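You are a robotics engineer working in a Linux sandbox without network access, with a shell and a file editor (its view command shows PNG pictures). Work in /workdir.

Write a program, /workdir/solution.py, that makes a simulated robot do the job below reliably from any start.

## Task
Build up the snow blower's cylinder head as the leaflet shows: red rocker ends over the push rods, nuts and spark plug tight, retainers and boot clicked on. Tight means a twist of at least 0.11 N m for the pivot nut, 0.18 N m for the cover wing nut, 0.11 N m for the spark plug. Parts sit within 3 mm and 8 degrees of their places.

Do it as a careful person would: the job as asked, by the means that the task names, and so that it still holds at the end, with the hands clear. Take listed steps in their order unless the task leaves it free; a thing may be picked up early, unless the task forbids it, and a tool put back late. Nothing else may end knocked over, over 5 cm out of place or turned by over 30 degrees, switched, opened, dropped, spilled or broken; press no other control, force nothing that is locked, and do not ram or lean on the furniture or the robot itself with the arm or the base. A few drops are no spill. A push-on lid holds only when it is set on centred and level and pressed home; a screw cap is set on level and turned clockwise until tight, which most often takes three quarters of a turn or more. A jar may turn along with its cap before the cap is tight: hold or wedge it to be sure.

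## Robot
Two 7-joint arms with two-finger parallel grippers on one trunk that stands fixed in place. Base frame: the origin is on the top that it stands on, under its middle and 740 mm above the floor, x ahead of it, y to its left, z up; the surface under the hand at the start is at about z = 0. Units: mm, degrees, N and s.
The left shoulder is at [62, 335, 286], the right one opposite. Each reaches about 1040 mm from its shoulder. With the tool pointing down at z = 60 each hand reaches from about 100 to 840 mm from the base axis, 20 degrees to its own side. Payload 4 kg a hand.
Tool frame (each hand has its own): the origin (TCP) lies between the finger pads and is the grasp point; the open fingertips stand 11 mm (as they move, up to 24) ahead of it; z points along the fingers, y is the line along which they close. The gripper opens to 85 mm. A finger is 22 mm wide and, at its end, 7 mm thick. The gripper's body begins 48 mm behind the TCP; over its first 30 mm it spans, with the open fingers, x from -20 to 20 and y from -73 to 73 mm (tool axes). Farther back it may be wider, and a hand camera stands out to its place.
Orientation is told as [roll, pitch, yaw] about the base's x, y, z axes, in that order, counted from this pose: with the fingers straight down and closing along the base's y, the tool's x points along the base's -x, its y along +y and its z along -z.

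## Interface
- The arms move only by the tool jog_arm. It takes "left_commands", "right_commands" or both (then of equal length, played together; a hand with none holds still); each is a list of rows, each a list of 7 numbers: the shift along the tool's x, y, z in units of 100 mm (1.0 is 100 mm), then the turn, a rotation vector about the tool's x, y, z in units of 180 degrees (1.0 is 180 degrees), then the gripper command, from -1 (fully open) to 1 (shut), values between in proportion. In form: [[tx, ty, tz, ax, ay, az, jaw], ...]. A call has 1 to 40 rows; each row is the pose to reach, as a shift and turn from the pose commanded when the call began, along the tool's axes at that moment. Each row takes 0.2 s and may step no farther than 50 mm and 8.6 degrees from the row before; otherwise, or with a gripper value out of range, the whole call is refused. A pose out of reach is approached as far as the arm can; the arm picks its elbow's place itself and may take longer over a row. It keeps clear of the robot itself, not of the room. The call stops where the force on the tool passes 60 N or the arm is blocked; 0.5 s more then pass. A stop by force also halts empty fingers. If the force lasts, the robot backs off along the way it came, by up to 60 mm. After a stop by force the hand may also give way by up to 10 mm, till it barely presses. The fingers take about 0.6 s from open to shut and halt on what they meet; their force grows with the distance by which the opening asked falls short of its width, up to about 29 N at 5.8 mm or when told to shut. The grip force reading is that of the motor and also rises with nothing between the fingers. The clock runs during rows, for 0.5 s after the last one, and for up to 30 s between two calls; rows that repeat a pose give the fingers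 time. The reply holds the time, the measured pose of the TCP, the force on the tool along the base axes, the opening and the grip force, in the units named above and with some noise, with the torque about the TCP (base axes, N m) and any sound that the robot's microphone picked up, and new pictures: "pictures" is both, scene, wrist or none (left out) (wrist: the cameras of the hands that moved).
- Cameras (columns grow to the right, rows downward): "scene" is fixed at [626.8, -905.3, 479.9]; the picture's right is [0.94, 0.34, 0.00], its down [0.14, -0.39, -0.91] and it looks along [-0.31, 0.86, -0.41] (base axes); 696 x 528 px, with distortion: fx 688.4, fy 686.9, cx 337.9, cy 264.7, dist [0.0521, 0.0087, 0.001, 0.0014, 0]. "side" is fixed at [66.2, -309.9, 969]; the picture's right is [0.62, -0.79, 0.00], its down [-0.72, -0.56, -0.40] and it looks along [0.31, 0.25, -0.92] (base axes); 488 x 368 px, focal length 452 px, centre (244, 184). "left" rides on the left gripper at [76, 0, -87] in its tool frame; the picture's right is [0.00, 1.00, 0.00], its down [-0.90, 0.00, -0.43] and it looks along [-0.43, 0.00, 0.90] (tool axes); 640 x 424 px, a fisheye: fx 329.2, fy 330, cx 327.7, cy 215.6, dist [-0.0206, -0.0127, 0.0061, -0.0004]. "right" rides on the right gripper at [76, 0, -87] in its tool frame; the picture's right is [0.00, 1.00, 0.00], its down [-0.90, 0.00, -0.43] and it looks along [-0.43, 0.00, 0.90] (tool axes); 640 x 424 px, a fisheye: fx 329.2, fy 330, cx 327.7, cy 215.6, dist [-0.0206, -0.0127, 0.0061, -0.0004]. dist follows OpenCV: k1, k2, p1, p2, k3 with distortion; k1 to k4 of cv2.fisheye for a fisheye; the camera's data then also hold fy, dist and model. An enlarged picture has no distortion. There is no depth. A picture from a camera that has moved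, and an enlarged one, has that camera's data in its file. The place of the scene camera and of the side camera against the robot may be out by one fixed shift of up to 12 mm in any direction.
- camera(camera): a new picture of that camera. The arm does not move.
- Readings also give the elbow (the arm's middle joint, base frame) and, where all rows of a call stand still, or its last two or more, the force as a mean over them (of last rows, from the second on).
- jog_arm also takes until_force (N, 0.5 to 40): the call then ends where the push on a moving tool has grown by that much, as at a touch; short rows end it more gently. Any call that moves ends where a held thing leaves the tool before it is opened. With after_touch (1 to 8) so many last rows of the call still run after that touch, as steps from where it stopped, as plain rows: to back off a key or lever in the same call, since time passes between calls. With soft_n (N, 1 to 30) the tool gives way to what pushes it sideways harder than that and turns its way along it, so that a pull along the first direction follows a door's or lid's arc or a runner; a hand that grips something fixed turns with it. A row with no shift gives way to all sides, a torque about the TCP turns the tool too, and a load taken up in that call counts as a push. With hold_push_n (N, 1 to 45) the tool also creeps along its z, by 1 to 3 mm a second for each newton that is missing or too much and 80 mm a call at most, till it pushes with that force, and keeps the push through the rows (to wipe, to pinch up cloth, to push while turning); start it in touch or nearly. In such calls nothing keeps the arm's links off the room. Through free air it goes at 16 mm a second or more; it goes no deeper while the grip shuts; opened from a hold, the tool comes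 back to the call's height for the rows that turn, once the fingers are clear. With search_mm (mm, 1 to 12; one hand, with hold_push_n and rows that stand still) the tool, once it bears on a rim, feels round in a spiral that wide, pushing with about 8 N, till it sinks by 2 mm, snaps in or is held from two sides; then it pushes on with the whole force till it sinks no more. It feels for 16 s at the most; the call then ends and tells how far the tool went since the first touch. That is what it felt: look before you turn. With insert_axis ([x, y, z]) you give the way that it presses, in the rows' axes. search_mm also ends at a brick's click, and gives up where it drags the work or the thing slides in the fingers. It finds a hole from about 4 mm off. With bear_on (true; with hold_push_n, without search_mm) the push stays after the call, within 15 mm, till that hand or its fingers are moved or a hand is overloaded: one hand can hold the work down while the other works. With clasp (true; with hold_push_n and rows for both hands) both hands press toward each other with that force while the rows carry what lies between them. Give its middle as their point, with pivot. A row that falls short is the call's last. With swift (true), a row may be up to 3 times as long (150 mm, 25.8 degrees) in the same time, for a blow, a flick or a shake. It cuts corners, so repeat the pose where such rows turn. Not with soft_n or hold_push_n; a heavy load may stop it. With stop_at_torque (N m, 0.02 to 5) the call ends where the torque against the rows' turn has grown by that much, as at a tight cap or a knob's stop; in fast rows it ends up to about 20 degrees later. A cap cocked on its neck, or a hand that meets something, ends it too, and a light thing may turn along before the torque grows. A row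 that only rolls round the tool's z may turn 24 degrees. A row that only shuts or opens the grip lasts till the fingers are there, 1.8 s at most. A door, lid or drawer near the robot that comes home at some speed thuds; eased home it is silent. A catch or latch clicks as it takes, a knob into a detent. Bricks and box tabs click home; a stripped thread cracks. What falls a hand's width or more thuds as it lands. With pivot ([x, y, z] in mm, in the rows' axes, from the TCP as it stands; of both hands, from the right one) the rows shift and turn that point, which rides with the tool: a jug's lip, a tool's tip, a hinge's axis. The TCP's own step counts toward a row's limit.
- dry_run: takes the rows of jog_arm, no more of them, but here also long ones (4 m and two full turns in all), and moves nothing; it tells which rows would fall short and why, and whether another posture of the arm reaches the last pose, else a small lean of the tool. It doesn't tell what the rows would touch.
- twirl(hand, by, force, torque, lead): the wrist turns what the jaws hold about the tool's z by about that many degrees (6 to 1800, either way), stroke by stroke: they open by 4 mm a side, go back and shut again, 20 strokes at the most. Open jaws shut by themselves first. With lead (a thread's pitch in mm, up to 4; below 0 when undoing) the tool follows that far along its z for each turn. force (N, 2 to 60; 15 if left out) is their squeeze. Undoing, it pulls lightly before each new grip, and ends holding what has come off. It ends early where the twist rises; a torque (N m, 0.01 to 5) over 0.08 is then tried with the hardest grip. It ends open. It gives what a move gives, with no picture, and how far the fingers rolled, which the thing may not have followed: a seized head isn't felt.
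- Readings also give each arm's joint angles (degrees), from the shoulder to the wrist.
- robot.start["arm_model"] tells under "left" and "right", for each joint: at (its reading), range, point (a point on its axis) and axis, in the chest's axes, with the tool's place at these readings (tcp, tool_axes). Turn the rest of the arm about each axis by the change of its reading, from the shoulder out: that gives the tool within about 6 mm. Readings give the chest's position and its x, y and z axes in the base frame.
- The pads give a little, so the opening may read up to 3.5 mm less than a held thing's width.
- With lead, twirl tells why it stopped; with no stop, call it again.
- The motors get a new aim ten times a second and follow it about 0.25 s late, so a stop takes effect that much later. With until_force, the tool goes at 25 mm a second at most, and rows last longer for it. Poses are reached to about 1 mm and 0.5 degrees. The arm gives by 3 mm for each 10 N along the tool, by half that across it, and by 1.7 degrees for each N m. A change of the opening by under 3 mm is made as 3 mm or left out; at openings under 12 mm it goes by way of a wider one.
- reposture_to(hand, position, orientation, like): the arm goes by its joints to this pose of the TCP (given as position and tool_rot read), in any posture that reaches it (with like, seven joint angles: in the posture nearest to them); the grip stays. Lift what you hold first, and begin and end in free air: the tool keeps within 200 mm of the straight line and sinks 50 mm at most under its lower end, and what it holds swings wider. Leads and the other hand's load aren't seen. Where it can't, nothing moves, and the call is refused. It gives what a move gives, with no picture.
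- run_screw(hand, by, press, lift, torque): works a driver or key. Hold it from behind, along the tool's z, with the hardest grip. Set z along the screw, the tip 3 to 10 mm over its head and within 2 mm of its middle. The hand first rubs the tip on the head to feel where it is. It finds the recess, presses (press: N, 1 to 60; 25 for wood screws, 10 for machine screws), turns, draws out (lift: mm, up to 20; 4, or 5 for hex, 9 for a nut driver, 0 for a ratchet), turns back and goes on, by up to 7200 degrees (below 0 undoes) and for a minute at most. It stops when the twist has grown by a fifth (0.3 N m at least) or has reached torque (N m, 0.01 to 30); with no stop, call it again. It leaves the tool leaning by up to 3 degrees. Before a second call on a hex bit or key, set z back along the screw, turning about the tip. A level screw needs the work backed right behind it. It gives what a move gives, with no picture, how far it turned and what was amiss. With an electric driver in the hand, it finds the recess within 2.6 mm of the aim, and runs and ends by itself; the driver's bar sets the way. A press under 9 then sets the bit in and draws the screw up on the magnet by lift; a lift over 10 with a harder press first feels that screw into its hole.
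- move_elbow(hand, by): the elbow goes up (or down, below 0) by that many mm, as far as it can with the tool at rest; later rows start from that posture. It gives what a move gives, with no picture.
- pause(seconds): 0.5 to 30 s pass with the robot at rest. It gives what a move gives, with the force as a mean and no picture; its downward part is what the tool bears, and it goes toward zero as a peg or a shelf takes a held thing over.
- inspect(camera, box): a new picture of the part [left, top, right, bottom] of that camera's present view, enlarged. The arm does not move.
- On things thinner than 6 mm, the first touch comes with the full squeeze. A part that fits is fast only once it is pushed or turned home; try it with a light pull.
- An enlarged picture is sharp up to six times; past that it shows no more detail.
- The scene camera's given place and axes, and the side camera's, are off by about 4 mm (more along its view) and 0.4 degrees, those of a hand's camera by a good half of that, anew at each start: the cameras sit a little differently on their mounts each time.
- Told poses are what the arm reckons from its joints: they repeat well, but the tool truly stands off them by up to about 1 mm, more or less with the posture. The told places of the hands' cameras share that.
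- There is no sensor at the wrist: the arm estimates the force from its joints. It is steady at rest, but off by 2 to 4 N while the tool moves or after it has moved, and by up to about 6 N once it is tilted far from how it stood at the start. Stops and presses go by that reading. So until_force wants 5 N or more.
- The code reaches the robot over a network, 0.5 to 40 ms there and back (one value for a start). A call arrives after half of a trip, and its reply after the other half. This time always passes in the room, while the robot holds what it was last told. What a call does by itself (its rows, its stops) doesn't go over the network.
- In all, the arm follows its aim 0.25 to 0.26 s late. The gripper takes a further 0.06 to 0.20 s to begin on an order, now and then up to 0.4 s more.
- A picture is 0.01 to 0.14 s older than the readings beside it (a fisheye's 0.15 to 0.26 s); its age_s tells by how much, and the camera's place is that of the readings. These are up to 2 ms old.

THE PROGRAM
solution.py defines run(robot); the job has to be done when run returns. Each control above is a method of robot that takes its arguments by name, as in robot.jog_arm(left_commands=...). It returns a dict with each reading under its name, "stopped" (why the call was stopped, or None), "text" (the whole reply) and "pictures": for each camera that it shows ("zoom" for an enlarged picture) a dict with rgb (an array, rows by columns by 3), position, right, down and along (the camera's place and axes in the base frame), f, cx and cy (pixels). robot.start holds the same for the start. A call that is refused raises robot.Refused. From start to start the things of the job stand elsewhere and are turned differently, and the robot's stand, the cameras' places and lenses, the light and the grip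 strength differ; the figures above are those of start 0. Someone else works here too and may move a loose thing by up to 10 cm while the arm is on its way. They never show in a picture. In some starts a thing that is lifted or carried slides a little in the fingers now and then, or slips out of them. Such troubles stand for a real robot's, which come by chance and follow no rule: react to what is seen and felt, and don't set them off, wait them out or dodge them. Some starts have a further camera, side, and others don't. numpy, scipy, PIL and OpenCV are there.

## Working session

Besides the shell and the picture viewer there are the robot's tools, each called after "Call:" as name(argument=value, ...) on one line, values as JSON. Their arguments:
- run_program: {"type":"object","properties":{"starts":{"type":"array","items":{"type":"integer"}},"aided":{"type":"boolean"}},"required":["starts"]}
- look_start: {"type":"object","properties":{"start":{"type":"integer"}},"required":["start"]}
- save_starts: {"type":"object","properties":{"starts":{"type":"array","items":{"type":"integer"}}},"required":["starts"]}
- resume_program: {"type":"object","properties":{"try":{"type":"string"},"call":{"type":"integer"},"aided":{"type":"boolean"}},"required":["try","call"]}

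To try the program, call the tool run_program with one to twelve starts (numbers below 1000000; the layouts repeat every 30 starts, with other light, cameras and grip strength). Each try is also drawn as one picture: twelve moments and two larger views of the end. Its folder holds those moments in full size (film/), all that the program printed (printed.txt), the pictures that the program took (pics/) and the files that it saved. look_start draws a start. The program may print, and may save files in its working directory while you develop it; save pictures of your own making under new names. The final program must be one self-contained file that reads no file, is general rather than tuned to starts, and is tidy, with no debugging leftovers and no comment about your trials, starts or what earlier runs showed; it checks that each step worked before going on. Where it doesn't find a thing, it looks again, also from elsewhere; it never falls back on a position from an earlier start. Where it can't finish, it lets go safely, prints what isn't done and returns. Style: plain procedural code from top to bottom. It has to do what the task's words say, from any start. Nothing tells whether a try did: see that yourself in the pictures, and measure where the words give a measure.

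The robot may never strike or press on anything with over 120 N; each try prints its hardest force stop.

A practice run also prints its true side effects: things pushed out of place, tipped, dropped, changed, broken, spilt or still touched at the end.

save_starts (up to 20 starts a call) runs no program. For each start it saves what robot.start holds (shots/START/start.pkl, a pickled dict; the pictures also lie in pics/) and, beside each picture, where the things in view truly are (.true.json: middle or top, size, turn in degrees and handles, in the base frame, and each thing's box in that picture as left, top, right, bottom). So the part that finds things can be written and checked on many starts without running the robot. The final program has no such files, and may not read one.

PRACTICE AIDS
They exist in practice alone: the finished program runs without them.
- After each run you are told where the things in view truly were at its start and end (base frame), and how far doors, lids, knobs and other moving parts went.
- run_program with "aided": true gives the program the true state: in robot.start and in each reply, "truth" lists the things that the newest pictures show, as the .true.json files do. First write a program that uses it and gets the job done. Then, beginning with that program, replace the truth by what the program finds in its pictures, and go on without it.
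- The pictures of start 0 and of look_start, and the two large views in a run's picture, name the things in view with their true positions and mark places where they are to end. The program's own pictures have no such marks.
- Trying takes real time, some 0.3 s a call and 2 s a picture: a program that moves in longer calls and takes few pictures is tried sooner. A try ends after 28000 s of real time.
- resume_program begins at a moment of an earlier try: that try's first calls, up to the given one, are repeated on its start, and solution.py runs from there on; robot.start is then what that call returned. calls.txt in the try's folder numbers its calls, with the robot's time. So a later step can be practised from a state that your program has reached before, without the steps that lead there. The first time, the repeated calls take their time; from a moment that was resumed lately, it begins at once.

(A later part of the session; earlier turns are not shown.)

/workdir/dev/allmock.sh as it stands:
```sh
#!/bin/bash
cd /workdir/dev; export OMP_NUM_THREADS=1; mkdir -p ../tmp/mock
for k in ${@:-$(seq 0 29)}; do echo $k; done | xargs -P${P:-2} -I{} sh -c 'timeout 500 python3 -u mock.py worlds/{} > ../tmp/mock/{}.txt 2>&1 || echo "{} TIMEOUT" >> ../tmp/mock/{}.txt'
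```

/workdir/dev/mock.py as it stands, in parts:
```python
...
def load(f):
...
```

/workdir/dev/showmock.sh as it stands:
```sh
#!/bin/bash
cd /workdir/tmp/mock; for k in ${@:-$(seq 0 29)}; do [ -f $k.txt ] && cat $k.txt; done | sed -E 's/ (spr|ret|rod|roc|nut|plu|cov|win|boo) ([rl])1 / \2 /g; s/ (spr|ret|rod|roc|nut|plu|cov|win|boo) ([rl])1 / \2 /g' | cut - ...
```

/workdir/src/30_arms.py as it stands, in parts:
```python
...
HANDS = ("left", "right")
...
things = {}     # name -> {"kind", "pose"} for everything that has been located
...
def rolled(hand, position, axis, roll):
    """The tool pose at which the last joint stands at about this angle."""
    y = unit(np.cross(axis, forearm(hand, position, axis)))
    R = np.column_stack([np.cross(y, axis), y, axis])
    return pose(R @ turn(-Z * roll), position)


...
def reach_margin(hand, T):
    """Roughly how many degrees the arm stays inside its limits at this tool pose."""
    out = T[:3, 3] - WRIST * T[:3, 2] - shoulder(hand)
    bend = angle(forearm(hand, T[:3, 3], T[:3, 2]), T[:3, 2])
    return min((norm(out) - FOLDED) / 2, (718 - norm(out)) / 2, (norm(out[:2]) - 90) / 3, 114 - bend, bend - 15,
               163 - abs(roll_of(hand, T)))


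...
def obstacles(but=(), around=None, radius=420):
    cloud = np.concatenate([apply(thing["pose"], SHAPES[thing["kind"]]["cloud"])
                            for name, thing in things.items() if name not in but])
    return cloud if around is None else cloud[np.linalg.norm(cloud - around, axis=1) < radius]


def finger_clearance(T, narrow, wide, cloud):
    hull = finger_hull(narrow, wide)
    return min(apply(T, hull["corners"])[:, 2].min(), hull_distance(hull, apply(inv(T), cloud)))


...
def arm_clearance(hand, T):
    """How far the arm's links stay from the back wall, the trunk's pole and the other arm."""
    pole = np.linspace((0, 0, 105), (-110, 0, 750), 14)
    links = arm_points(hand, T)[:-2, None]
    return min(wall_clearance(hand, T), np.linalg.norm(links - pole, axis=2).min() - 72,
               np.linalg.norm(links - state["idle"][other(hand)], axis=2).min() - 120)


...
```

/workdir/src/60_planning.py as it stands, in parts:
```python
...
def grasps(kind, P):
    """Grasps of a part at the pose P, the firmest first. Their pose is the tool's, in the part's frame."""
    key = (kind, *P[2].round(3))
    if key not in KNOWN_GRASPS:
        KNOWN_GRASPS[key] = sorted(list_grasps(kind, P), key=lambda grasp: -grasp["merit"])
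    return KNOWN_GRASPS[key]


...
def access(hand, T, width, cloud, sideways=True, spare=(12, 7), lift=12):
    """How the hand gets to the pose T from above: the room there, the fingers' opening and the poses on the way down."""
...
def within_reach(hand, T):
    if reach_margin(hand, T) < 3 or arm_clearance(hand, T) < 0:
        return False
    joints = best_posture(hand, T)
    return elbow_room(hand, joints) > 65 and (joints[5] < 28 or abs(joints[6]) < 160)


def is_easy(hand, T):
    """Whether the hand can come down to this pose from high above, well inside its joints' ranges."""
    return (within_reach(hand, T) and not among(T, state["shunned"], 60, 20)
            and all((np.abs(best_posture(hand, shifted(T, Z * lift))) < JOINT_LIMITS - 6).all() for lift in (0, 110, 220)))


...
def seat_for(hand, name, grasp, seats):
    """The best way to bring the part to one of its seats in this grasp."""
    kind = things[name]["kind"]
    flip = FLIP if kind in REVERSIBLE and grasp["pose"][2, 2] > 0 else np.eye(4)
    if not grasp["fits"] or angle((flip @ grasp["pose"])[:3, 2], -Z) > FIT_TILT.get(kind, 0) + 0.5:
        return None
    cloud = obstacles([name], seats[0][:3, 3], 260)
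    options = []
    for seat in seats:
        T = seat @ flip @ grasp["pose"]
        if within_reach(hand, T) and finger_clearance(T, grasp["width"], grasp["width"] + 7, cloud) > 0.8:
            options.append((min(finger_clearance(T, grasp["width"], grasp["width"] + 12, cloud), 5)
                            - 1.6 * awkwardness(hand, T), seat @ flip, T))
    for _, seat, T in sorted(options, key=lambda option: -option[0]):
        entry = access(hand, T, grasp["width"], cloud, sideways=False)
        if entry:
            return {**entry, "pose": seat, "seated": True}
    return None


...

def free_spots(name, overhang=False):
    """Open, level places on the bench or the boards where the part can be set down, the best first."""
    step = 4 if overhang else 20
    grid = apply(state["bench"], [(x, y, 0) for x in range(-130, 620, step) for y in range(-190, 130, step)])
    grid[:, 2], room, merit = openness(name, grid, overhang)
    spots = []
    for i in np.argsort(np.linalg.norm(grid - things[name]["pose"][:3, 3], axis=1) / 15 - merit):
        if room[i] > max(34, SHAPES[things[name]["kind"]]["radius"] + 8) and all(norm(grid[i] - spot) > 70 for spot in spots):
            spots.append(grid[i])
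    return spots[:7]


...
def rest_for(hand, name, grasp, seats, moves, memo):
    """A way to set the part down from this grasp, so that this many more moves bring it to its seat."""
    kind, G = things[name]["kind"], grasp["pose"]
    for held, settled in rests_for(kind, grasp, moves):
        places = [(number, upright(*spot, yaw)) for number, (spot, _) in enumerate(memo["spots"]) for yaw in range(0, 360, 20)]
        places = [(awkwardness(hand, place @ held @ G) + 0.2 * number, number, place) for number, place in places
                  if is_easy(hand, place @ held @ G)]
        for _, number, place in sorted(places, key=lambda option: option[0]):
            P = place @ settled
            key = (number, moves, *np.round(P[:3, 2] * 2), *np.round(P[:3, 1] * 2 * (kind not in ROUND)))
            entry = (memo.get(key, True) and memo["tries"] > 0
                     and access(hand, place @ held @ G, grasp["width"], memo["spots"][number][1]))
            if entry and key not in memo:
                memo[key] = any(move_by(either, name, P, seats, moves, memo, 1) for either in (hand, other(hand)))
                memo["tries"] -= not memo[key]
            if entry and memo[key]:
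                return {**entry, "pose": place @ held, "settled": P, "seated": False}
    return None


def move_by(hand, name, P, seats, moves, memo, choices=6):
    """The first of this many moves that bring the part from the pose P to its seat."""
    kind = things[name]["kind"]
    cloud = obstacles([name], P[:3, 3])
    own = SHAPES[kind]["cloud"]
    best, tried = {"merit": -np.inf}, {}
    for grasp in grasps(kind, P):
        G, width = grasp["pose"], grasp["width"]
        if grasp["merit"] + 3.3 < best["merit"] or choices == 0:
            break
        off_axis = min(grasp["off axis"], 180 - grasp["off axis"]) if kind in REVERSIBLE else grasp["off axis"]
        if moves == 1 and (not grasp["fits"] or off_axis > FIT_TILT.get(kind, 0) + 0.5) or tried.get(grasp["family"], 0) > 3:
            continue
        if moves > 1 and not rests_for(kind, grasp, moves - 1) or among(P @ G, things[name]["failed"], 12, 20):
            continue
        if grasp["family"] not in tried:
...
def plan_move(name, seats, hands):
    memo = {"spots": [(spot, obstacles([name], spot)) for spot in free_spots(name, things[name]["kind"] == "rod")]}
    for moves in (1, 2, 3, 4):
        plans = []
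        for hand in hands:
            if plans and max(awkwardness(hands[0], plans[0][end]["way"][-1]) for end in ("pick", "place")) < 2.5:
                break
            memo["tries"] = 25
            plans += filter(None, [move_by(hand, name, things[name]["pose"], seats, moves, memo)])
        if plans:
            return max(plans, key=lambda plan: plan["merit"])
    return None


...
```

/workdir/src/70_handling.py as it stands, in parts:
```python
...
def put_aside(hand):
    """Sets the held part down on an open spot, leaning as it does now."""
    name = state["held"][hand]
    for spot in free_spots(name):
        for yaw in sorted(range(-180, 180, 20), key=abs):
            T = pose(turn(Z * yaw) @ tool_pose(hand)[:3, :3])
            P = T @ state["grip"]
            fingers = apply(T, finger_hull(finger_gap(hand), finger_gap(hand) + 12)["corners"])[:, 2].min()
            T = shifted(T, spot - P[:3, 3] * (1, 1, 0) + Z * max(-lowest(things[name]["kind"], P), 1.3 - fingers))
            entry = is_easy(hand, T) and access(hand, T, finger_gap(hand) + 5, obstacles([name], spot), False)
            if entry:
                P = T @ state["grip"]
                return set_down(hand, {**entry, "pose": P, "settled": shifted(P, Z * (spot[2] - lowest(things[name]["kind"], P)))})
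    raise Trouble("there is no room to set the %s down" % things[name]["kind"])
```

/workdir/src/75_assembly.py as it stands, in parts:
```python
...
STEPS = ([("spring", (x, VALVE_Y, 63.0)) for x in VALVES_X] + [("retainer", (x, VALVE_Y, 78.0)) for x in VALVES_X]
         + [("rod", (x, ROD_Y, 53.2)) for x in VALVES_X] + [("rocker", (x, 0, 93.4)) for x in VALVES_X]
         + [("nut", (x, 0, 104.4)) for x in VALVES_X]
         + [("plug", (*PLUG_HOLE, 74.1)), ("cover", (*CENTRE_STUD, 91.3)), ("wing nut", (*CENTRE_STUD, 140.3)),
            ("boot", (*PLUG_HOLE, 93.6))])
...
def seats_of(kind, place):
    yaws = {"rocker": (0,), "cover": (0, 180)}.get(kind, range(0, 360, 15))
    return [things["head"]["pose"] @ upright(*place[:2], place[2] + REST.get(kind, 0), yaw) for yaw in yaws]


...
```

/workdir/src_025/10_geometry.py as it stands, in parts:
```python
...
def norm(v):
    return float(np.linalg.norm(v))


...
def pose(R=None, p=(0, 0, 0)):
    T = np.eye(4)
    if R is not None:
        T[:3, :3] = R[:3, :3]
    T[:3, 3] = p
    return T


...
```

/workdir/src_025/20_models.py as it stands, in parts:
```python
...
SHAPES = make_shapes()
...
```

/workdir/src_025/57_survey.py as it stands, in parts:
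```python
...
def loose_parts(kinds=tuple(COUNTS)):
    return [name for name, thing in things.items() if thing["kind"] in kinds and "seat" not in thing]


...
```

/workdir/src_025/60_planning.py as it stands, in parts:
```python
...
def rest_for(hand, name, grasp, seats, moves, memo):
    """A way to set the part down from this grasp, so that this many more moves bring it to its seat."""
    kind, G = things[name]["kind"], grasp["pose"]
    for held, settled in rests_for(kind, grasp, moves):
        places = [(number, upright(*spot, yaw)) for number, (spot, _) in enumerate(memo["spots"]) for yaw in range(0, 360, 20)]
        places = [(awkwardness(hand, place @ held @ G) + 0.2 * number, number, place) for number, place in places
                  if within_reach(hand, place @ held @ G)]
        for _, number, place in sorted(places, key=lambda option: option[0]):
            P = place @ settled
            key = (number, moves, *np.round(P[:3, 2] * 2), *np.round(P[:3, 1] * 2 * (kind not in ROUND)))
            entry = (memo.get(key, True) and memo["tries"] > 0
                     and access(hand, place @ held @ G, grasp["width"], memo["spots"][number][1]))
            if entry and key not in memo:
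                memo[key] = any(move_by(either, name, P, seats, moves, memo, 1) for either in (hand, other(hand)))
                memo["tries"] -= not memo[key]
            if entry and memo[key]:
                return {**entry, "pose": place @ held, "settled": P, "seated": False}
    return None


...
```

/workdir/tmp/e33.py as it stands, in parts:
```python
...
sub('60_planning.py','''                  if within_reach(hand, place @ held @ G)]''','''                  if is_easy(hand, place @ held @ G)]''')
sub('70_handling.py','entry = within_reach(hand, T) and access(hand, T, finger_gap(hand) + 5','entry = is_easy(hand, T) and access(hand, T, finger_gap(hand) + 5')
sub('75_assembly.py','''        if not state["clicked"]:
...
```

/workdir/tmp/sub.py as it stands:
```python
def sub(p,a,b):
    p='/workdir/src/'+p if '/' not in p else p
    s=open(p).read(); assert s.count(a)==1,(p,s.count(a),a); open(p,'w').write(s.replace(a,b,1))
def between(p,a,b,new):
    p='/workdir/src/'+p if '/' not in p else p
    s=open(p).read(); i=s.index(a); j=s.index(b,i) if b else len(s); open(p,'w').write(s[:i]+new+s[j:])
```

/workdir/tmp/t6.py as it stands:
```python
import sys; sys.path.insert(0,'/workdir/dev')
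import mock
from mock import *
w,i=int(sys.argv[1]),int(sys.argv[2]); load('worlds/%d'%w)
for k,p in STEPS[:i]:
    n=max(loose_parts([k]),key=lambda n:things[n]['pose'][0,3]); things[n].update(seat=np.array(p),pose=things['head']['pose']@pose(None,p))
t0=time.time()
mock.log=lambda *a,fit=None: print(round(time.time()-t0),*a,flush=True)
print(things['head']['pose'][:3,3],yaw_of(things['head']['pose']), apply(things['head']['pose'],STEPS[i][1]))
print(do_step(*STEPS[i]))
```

```bash
cd /workdir; export OMP_NUM_THREADS=1; ps aux --sort=-%cpu | head -5 | cut -c1-150; cat tmp/t4.py; cd dev; (timeout 200 python3 -u ../tmp/t4.py 22 0 100 > ../tmp/a.txt 2>&1 & timeout 200 python3 -u ../tmp/t4.py 16 13 100 > ../tmp/b.txt 2>&1; wait); head -30 ../tmp/a.txt | cut -c1-160; echo; head -30 ../tmp/b.txt | cut -c1-160
```

```text
USER       PID %CPU %MEM    VSZ   RSS TTY      STAT START   TIME COMMAND
root      1954  0.5  0.0      0     0 ?        I    Dec26   3:48 [kdamond.0]
root         1  0.4  0.3  67384 14864 ?        S<Ll Dec26   3:50 /process_api --firecracker-init --addr 0.0.0.0:2024 --max-ws-buffer-size 32768 --bloc
root        15  0.0  0.0      0     0 ?        I    Dec26   0:07 [rcu_preempt]
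import sys; sys.path.insert(0,'/workdir/dev')
import mock,cProfile,pstats,signal
from mock import *
w,i=int(sys.argv[1]),int(sys.argv[2]); load('worlds/%d'%w)
for k,p in STEPS[:i]:
    n=max(loose_parts([k]),key=lambda n:things[n]['pose'][0,3]); things[n].update(seat=np.array(p),pose=things['head']['pose']@pose(None,p))
_mb=mock.move_by
def mb(hand,name,P,seats,moves,memo,choices=6):
    t=time.time(); r=_mb(hand,name,P,seats,moves,memo,choices)
    if choices==6 or time.time()-t>2: print(hand,moves,choices,P[:3,3],P[:3,2],bool(r),memo['tries'],round(time.time()-t,1),flush=True)
    return r
mock.move_by=mb
def h(*a): raise KeyboardInterrupt
signal.signal(signal.SIGALRM,h); signal.alarm(int(sys.argv[3]))
pr=cProfile.Profile(); pr.enable()
try: print(do_step(*STEPS[i]))
except KeyboardInterrupt: pass
pr.disable(); pstats.Stats(pr).sort_stats('cumtime').print_stats(16)
left 1 6 [ 137.79 -155.25   22.55] [0. 0. 1.] False 25 4.9
right 1 6 [ 137.79 -155.25   22.55] [0. 0. 1.] False 25 0.0
left 1 1 [ 248.59 -182.67   22.3 ] [0. 0. 1.] False 25 5.4
left 1 1 [ -20.05 -167.4    10.5 ] [0. 0. 1.] False 24 4.3
left 1 1 [  64.68 -196.04   10.5 ] [-0.  0.  1.] False 23 3.6
left 1 1 [ 219.59 -352.25   10.5 ] [-0.  0.  1.] False 22 24.4
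         60836699 function calls (60832818 primitive calls) in 100.000 seconds

   Ordered by: cumulative time
   List reduced from 354 to 16 due to restriction <16>

   ncalls  tottime  percall  cumtime  percall filename:lineno(function)
     1739    0.585    0.000  153.951    0.089 /workdir/src/60_planning.py:80(access)
     13/3    0.001    0.000  104.447   34.816 /workdir/dev/../tmp/t4.py:8(mb)
        1    0.000    0.000  100.000  100.000 /workdir/src/75_assembly.py:353(fit_part)
        1    0.000    0.000  100.000  100.000 /workdir/src/75_assembly.py:328(next_move)
        1    0.000    0.000  100.000  100.000 /workdir/src/60_planning.py:241(plan_move)
     13/3    0.176    0.014   99.472   33.157 /workdir/src/60_planning.py:208(move_by)
      272    0.293    0.001   82.372    0.303 /workdir/src/60_planning.py:188(rest_for)
    15042    0.026    0.000   55.765    0.004 {built-in method builtins.all}
    16464    0.066    0.000   47.997    0.003 /workdir/src/60_planning.py:93(<genexpr>)
21142/17318    0.012    0.000   38.416    0.002 {built-in method builtins.any}
       15    0.000    0.000   37.938    2.529 /workdir/src/60_planning.py:201(<genexpr>)
    36028   14.668    0.000   34.866    0.001 /workdir/src/30_arms.py:177(hull_distance)
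    34272    0.035    0.000   24.531    0.001 /workdir/src/60_planning.py:107(is_easy)
    16913    0.065    0.000   23.866    0.001 /workdir/src/30_arms.py:197(palm_clearance)
  2337672   22.620    0.000   22.620    0.000 {method 'reduce' of 'numpy.ufunc' objects}
    18527    0.093    0.000   22.447    0.001 /workdir/src/30_arms.py:192(finger_clearance)



right 1 6 [ 475.73 -419.73    9.9 ] [-1.    0.02 -0.  ] False 25 0.1
left 1 6 [ 475.73 -419.73    9.9 ] [-1.    0.02 -0.  ] False 25 0.0
right 2 6 [ 475.73 -419.73    9.9 ] [-1.    0.02 -0.  ] False 25 0.0
left 2 6 [ 475.73 -419.73    9.9 ] [-1.    0.02 -0.  ] False 25 0.0
right 1 1 [ 454.4  -455.09   20.  ] [-0. -0.  1.] False 25 4.9
right 1 1 [ 525.09 -384.36   31.8 ] [-0.  0.  1.] False 24 4.5
right 1 1 [ 383.69 -440.97   20.  ] [ 0. -0.  1.] False 23 4.5
right 1 1 [ 510.99 -511.64   20.  ] [0. 0. 1.] False 22 4.1
right 1 1 [ 595.8  -370.19   31.8 ] [0. 0. 1.] False 21 3.8
right 1 1 [ 369.52 -370.26   20.  ] [-0. -0.  1.] False 20 4.2
right 1 1 [ 539.21 -313.64   31.8 ] [-0.  0.  1.] False 19 4.2
right 2 1 [ 525.09 -384.36   21.8 ] [-0.98  0.17  0.  ] False 18 32.4
left 2 1 [ 525.09 -384.36   21.8 ] [-0.98  0.17  0.  ] False 18 2.6
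right 2 1 [ 525.09 -384.36   21.8 ] [-0.87  0.5   0.  ] False 17 3.4
left 2 1 [ 525.09 -384.36   21.8 ] [-0.87  0.5   0.  ] False 17 4.8
right 2 1 [ 525.09 -384.36   21.8 ] [-0.87 -0.5   0.  ] False 16 5.1
right 2 1 [ 525.09 -384.36   21.8 ] [-0.64  0.77  0.  ] False 15 5.7
left 2 1 [ 525.09 -384.36   21.8 ] [-0.64  0.77  0.  ] False 15 3.8
right 2 1 [ 525.09 -384.36   21.8 ] [-0.64 -0.77  0.  ] False 12 5.9
right 2 1 [ 525.09 -384.36   21.8 ] [0. 1. 0.] False 8 5.7
left 2 1 [ 525.09 -384.36   21.8 ] [0. 1. 0.] False 8 4.0
right 2 1 [ 454.4  -455.09   10.  ] [-0.87 -0.5   0.  ] False 7 2.0
right 2 1 [ 595.8  -370.19   21.8 ] [-0.98  0.17  0.  ] False 5 4.3
right 2 1 [ 525.09 -384.36   21.8 ] [ 0. -1.  0.] False 4 7.4
         77927077 function calls (77896622 primitive calls) in 100.000 seconds

   Ordered by: cumulative time
   List reduced from 353 to 16 due to restriction <16>

   ncalls  tottime  percall  cumtime  percall filename:lineno(function)
```

```bash
cd /workdir; export OMP_NUM_THREADS=1; cat > tmp/e36.py <<'E'
import sys; sys.path.insert(0,'/workdir/tmp')
from sub import *
f='60_planning.py'
sub(f,'''                  if is_easy(hand, place @ held @ G)]''','''                  if within_reach(hand, place @ held @ G)]''')
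sub(f,'''memo["tries"] > 0
''','''memo["tries"] > 0 and is_easy(hand, place @ held @ G)
''')
sub(f,'''def is_easy(hand, T):''','''def can_work_at(hand, point):
    """Whether the hand can stand upright over this point."""
    return any(within_reach(hand, rolled(hand, point + Z * lift, -Z, roll)) for lift in (10, 40, 70) for roll in (0, -90, 90))


def is_easy(hand, T):''')
sub(f,'''def free_spots(name, overhang=False):
    """Open, level places on the bench or the boards where the part can be set down, the best first."""''','''def free_spots(name, hands, overhang=False):
    """Open, level places on the bench or the boards where one of these hands can handle the part, the best first."""''')
sub(f,'''        if room[i] > max(34, SHAPES[things[name]["kind"]]["radius"] + 8) and all(norm(grid[i] - spot) > 70 for spot in spots):
            spots.append(grid[i])
    return spots[:7]''','''        if (len(spots) < 7 and room[i] > max(34, SHAPES[things[name]["kind"]]["radius"] + 8)
                and all(norm(grid[i] - spot) > 70 for spot in spots)
                and (overhang or any(can_work_at(hand, grid[i]) for hand in hands))):
            spots.append(grid[i])
    return spots''')
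sub(f,'''    for grasp in grasps(kind, P):
        G, width''','''    for grasp in grasps(kind, P) if moves > 1 or hand in memo["fitters"] else ():
        G, width''')
sub(f,'''    memo = {"spots": [(spot, obstacles([name], spot)) for spot in free_spots(name, things[name]["kind"] == "rod")]}
''','''    is_rod = things[name]["kind"] == "rod"
    fitters = [hand for hand in hands if is_rod or can_work_at(hand, seats[0][:3, 3])]
    memo = {"fitters": fitters, "spots": [(spot, obstacles([name], spot)) for spot in free_spots(name, fitters, is_rod)]}
''')
sub('70_handling.py','for spot in free_spots(name):','for spot in free_spots(name, [hand]):')
E
python3 tmp/e36.py; timeout 560 dev/allmock.sh 16 22 4 13 21 18 6 8; dev/showmock.sh 16 22 4 13 21 18 6 8
```

```text
16 TIMEOUT
22  spr l2>r1 spr l2>r1 r ret r2>r1>r3>r2>r1~ r r roc l2>r1 r nut r3>l2>r1[84] nut r1[84] plu r2>r1[296] r win r1[296] boo r3>r2>r1S t 1220 pics 194 unw 23 elbow 197 {}
4  r spr NONE>R0>l2>l1 ret r2>r1>l3>l2>l1(23s)~ l r r r r nut r1[80] nut r1[80] plu l2>l1[296] r win r1[296] boo r2>r1 t 1188 pics 176 unw 15 elbow 187 {}
13  spr l2>l1 l ret l2>l1 ret NONE>R0>r2>r1>r3>l2>l1(28s)~ r r r r nut r1[84] nut r3>r2>r1[80] plu r3>l2>r1[296] r win r1[296] boo r2>r1 t 1228 pics 192 unw 15 elbow 175 {}
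21  r r r r r r r roc l3>l2>r1 nut r2>r1[84] nut r2>l1[84] plu r3>r2>r1[296] r win r1[296] boo r2>r1 t 1024 pics 168 unw 6 elbow 169 {}
18  l spr l2>r1(19s) l ret l2>r1(36s) r r r r nut l1[84] nut l2>r1[80] plu r2>r1[296] r win r1[296] boo r3>l2>r1 t 1030 pics 164 unw 12 elbow 179 {}
6  spr l2>r1 l ret l2>r1>r3>r2>r1(15s)~ l rod r1(41s) r r r nut r1[84] nut r2>r1[80] plu r3>r2>r1[296] r win r1[296] r t 1067 pics 178 unw 15 elbow 226 {'wall left arrive<drive<go<trav': 226}
```

```bash
cd /workdir; export OMP_NUM_THREADS=1; cat > tmp/t7.py <<'E'
import sys; sys.path.insert(0,'/workdir/dev')
import mock,collections
from mock import *
w,i=int(sys.argv[1]),int(sys.argv[2]); load('worlds/%d'%w)
for k,p in STEPS[:i]:
    n=max(loose_parts([k]),key=lambda n:things[n]['pose'][0,3]); things[n].update(seat=np.array(p),pose=things['head']['pose']@pose(None,p))
kind,place=STEPS[i]; seats=seats_of(kind,place); name=loose_parts([kind])[0]
print([can_work_at(h,seats[0][:3,3]) for h in HANDS], [s.round() for s in free_spots(name,['left'])])
for h in HANDS:
  for lift in (15,25,35):
    out=[]
    for roll in range(-150,151,30):
        T=rolled(h,seats[0][:3,3]+Z*lift,-Z,roll); cl=obstacles([name],T[:3,3],260)
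        out.append('%d/%d/%d/%s'%(reach_margin(h,T),arm_clearance(h,T),finger_clearance(T,20,27,cl),'y' if within_reach(h,T) and access(h,T,20,cl,False) else 'n'))
    print(h,lift,*out)
E
cd dev; timeout 200 python3 -u ../tmp/t7.py 16 13
```

```text
[True, True] [array([ 468., -158.,    0.]), array([242.,  40.,  12.]), array([ 412., -102.,    0.]), array([ 115., -144.,    0.]), array([242., -45.,  12.]), array([369., -31.,   0.]), array([ 327., -328.,    0.])]
left 15 13/70/0/y 43/70/1/y 45/70/4/y 45/70/4/y 45/70/4/y 45/70/0/n 45/70/0/y 45/70/1/y 45/70/4/y 43/70/4/y 13/70/4/y
left 25 13/71/4/y 43/71/3/y 44/71/4/y 44/71/4/y 44/71/4/y 44/71/2/y 44/71/4/y 44/71/3/y 44/71/4/y 43/71/4/y 13/71/4/y
left 35 13/72/6/y 43/72/6/y 43/72/7/y 43/72/7/y 43/72/6/y 43/72/6/y 43/72/6/y 43/72/6/y 43/72/7/y 43/72/7/y 13/72/6/y
right 15 -6/281/3/n -6/281/3/n -6/281/0/n -6/281/0/n -6/281/2/n -6/281/3/n -6/281/3/n -6/281/3/n -6/281/0/n -6/281/0/n -6/281/2/n
right 25 -3/281/3/n -3/281/3/n -3/281/3/n -3/281/3/n -3/281/3/n -3/281/3/n -3/281/3/n -3/281/3/n -3/281/3/n -3/281/3/n -3/281/3/n
right 35 0/281/7/n 0/281/7/n 0/281/5/n 0/281/6/n 0/281/6/n 0/281/7/n 0/281/7/n 0/281/7/n 0/281/5/n 0/281/6/n 0/281/6/n
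```

```bash
cd /workdir; export OMP_NUM_THREADS=1; cat > tmp/e37.py <<'E'
import sys; sys.path.insert(0,'/workdir/tmp')
from sub import *
f='60_planning.py'
sub(f,'''    """Whether the hand can stand upright over this point."""
    return any(within_reach(hand, rolled(hand, point + Z * lift, -Z, roll)) for lift in (10, 40, 70) for roll in (0, -90, 90))''','''    """Whether the hand can stand upright at this point."""
    return any(within_reach(hand, rolled(hand, point, -Z, roll)) for roll in (0, -90, 90))''')
sub(f,'any(can_work_at(hand, grid[i]) for hand in hands)','any(can_work_at(hand, grid[i] + 35 * Z) for hand in hands)')
between(f,'    is_rod = things[name]["kind"] == "rod"\n','    for moves in (1, 2, 3, 4):','''    kind = things[name]["kind"]
    heights = {round(grasp["pose"][2, 3]) for grasp in grasps(kind, seats[0]) if grasp["fits"] and grasp["off axis"] < 0.5}
    fitters = [hand for hand in hands if kind == "rod" or any(can_work_at(hand, seats[0][:3, 3] + Z * z) for z in heights)]
    memo = {"fitters": fitters, "spots": [(spot, obstacles([name], spot)) for spot in free_spots(name, fitters, kind == "rod")]}
''')
E
python3 tmp/e37.py; cd dev; timeout 200 python3 -u ../tmp/t6.py 16 13 | grep -E "PLAN|TROUBLE|SWING|None" | cut -c1-200; cd ..; dev/mk.sh dev/full.py; (dev/allmock.sh > /dev/null 2>&1 &)
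```

```text
3 PLAN boot 1 ('right', 3, array([ 0.  ,  1.  ,  0.  ,  0.  ,  0.  ,  0.  , -1.  , 22.84, -1.  ,  0.  , -0.  ,  4.  ]), 3.5, 4.0)
5 PLAN boot 1 ('left', 2, array([-0.  , -1.  , -0.  ,  0.  , -0.61,  0.  , -0.79, 19.31,  0.79,  0.  , -0.61, 18.82]), 1.3, 4.0)
7 PLAN boot 1 ('left', 1, array([ 0.87, -0.5 ,  0.  ,  0.  , -0.5 , -0.87,  0.  ,  0.  ,  0.  ,  0.  , -1.  , 20.34]), 4.0, 4.0)
None
```

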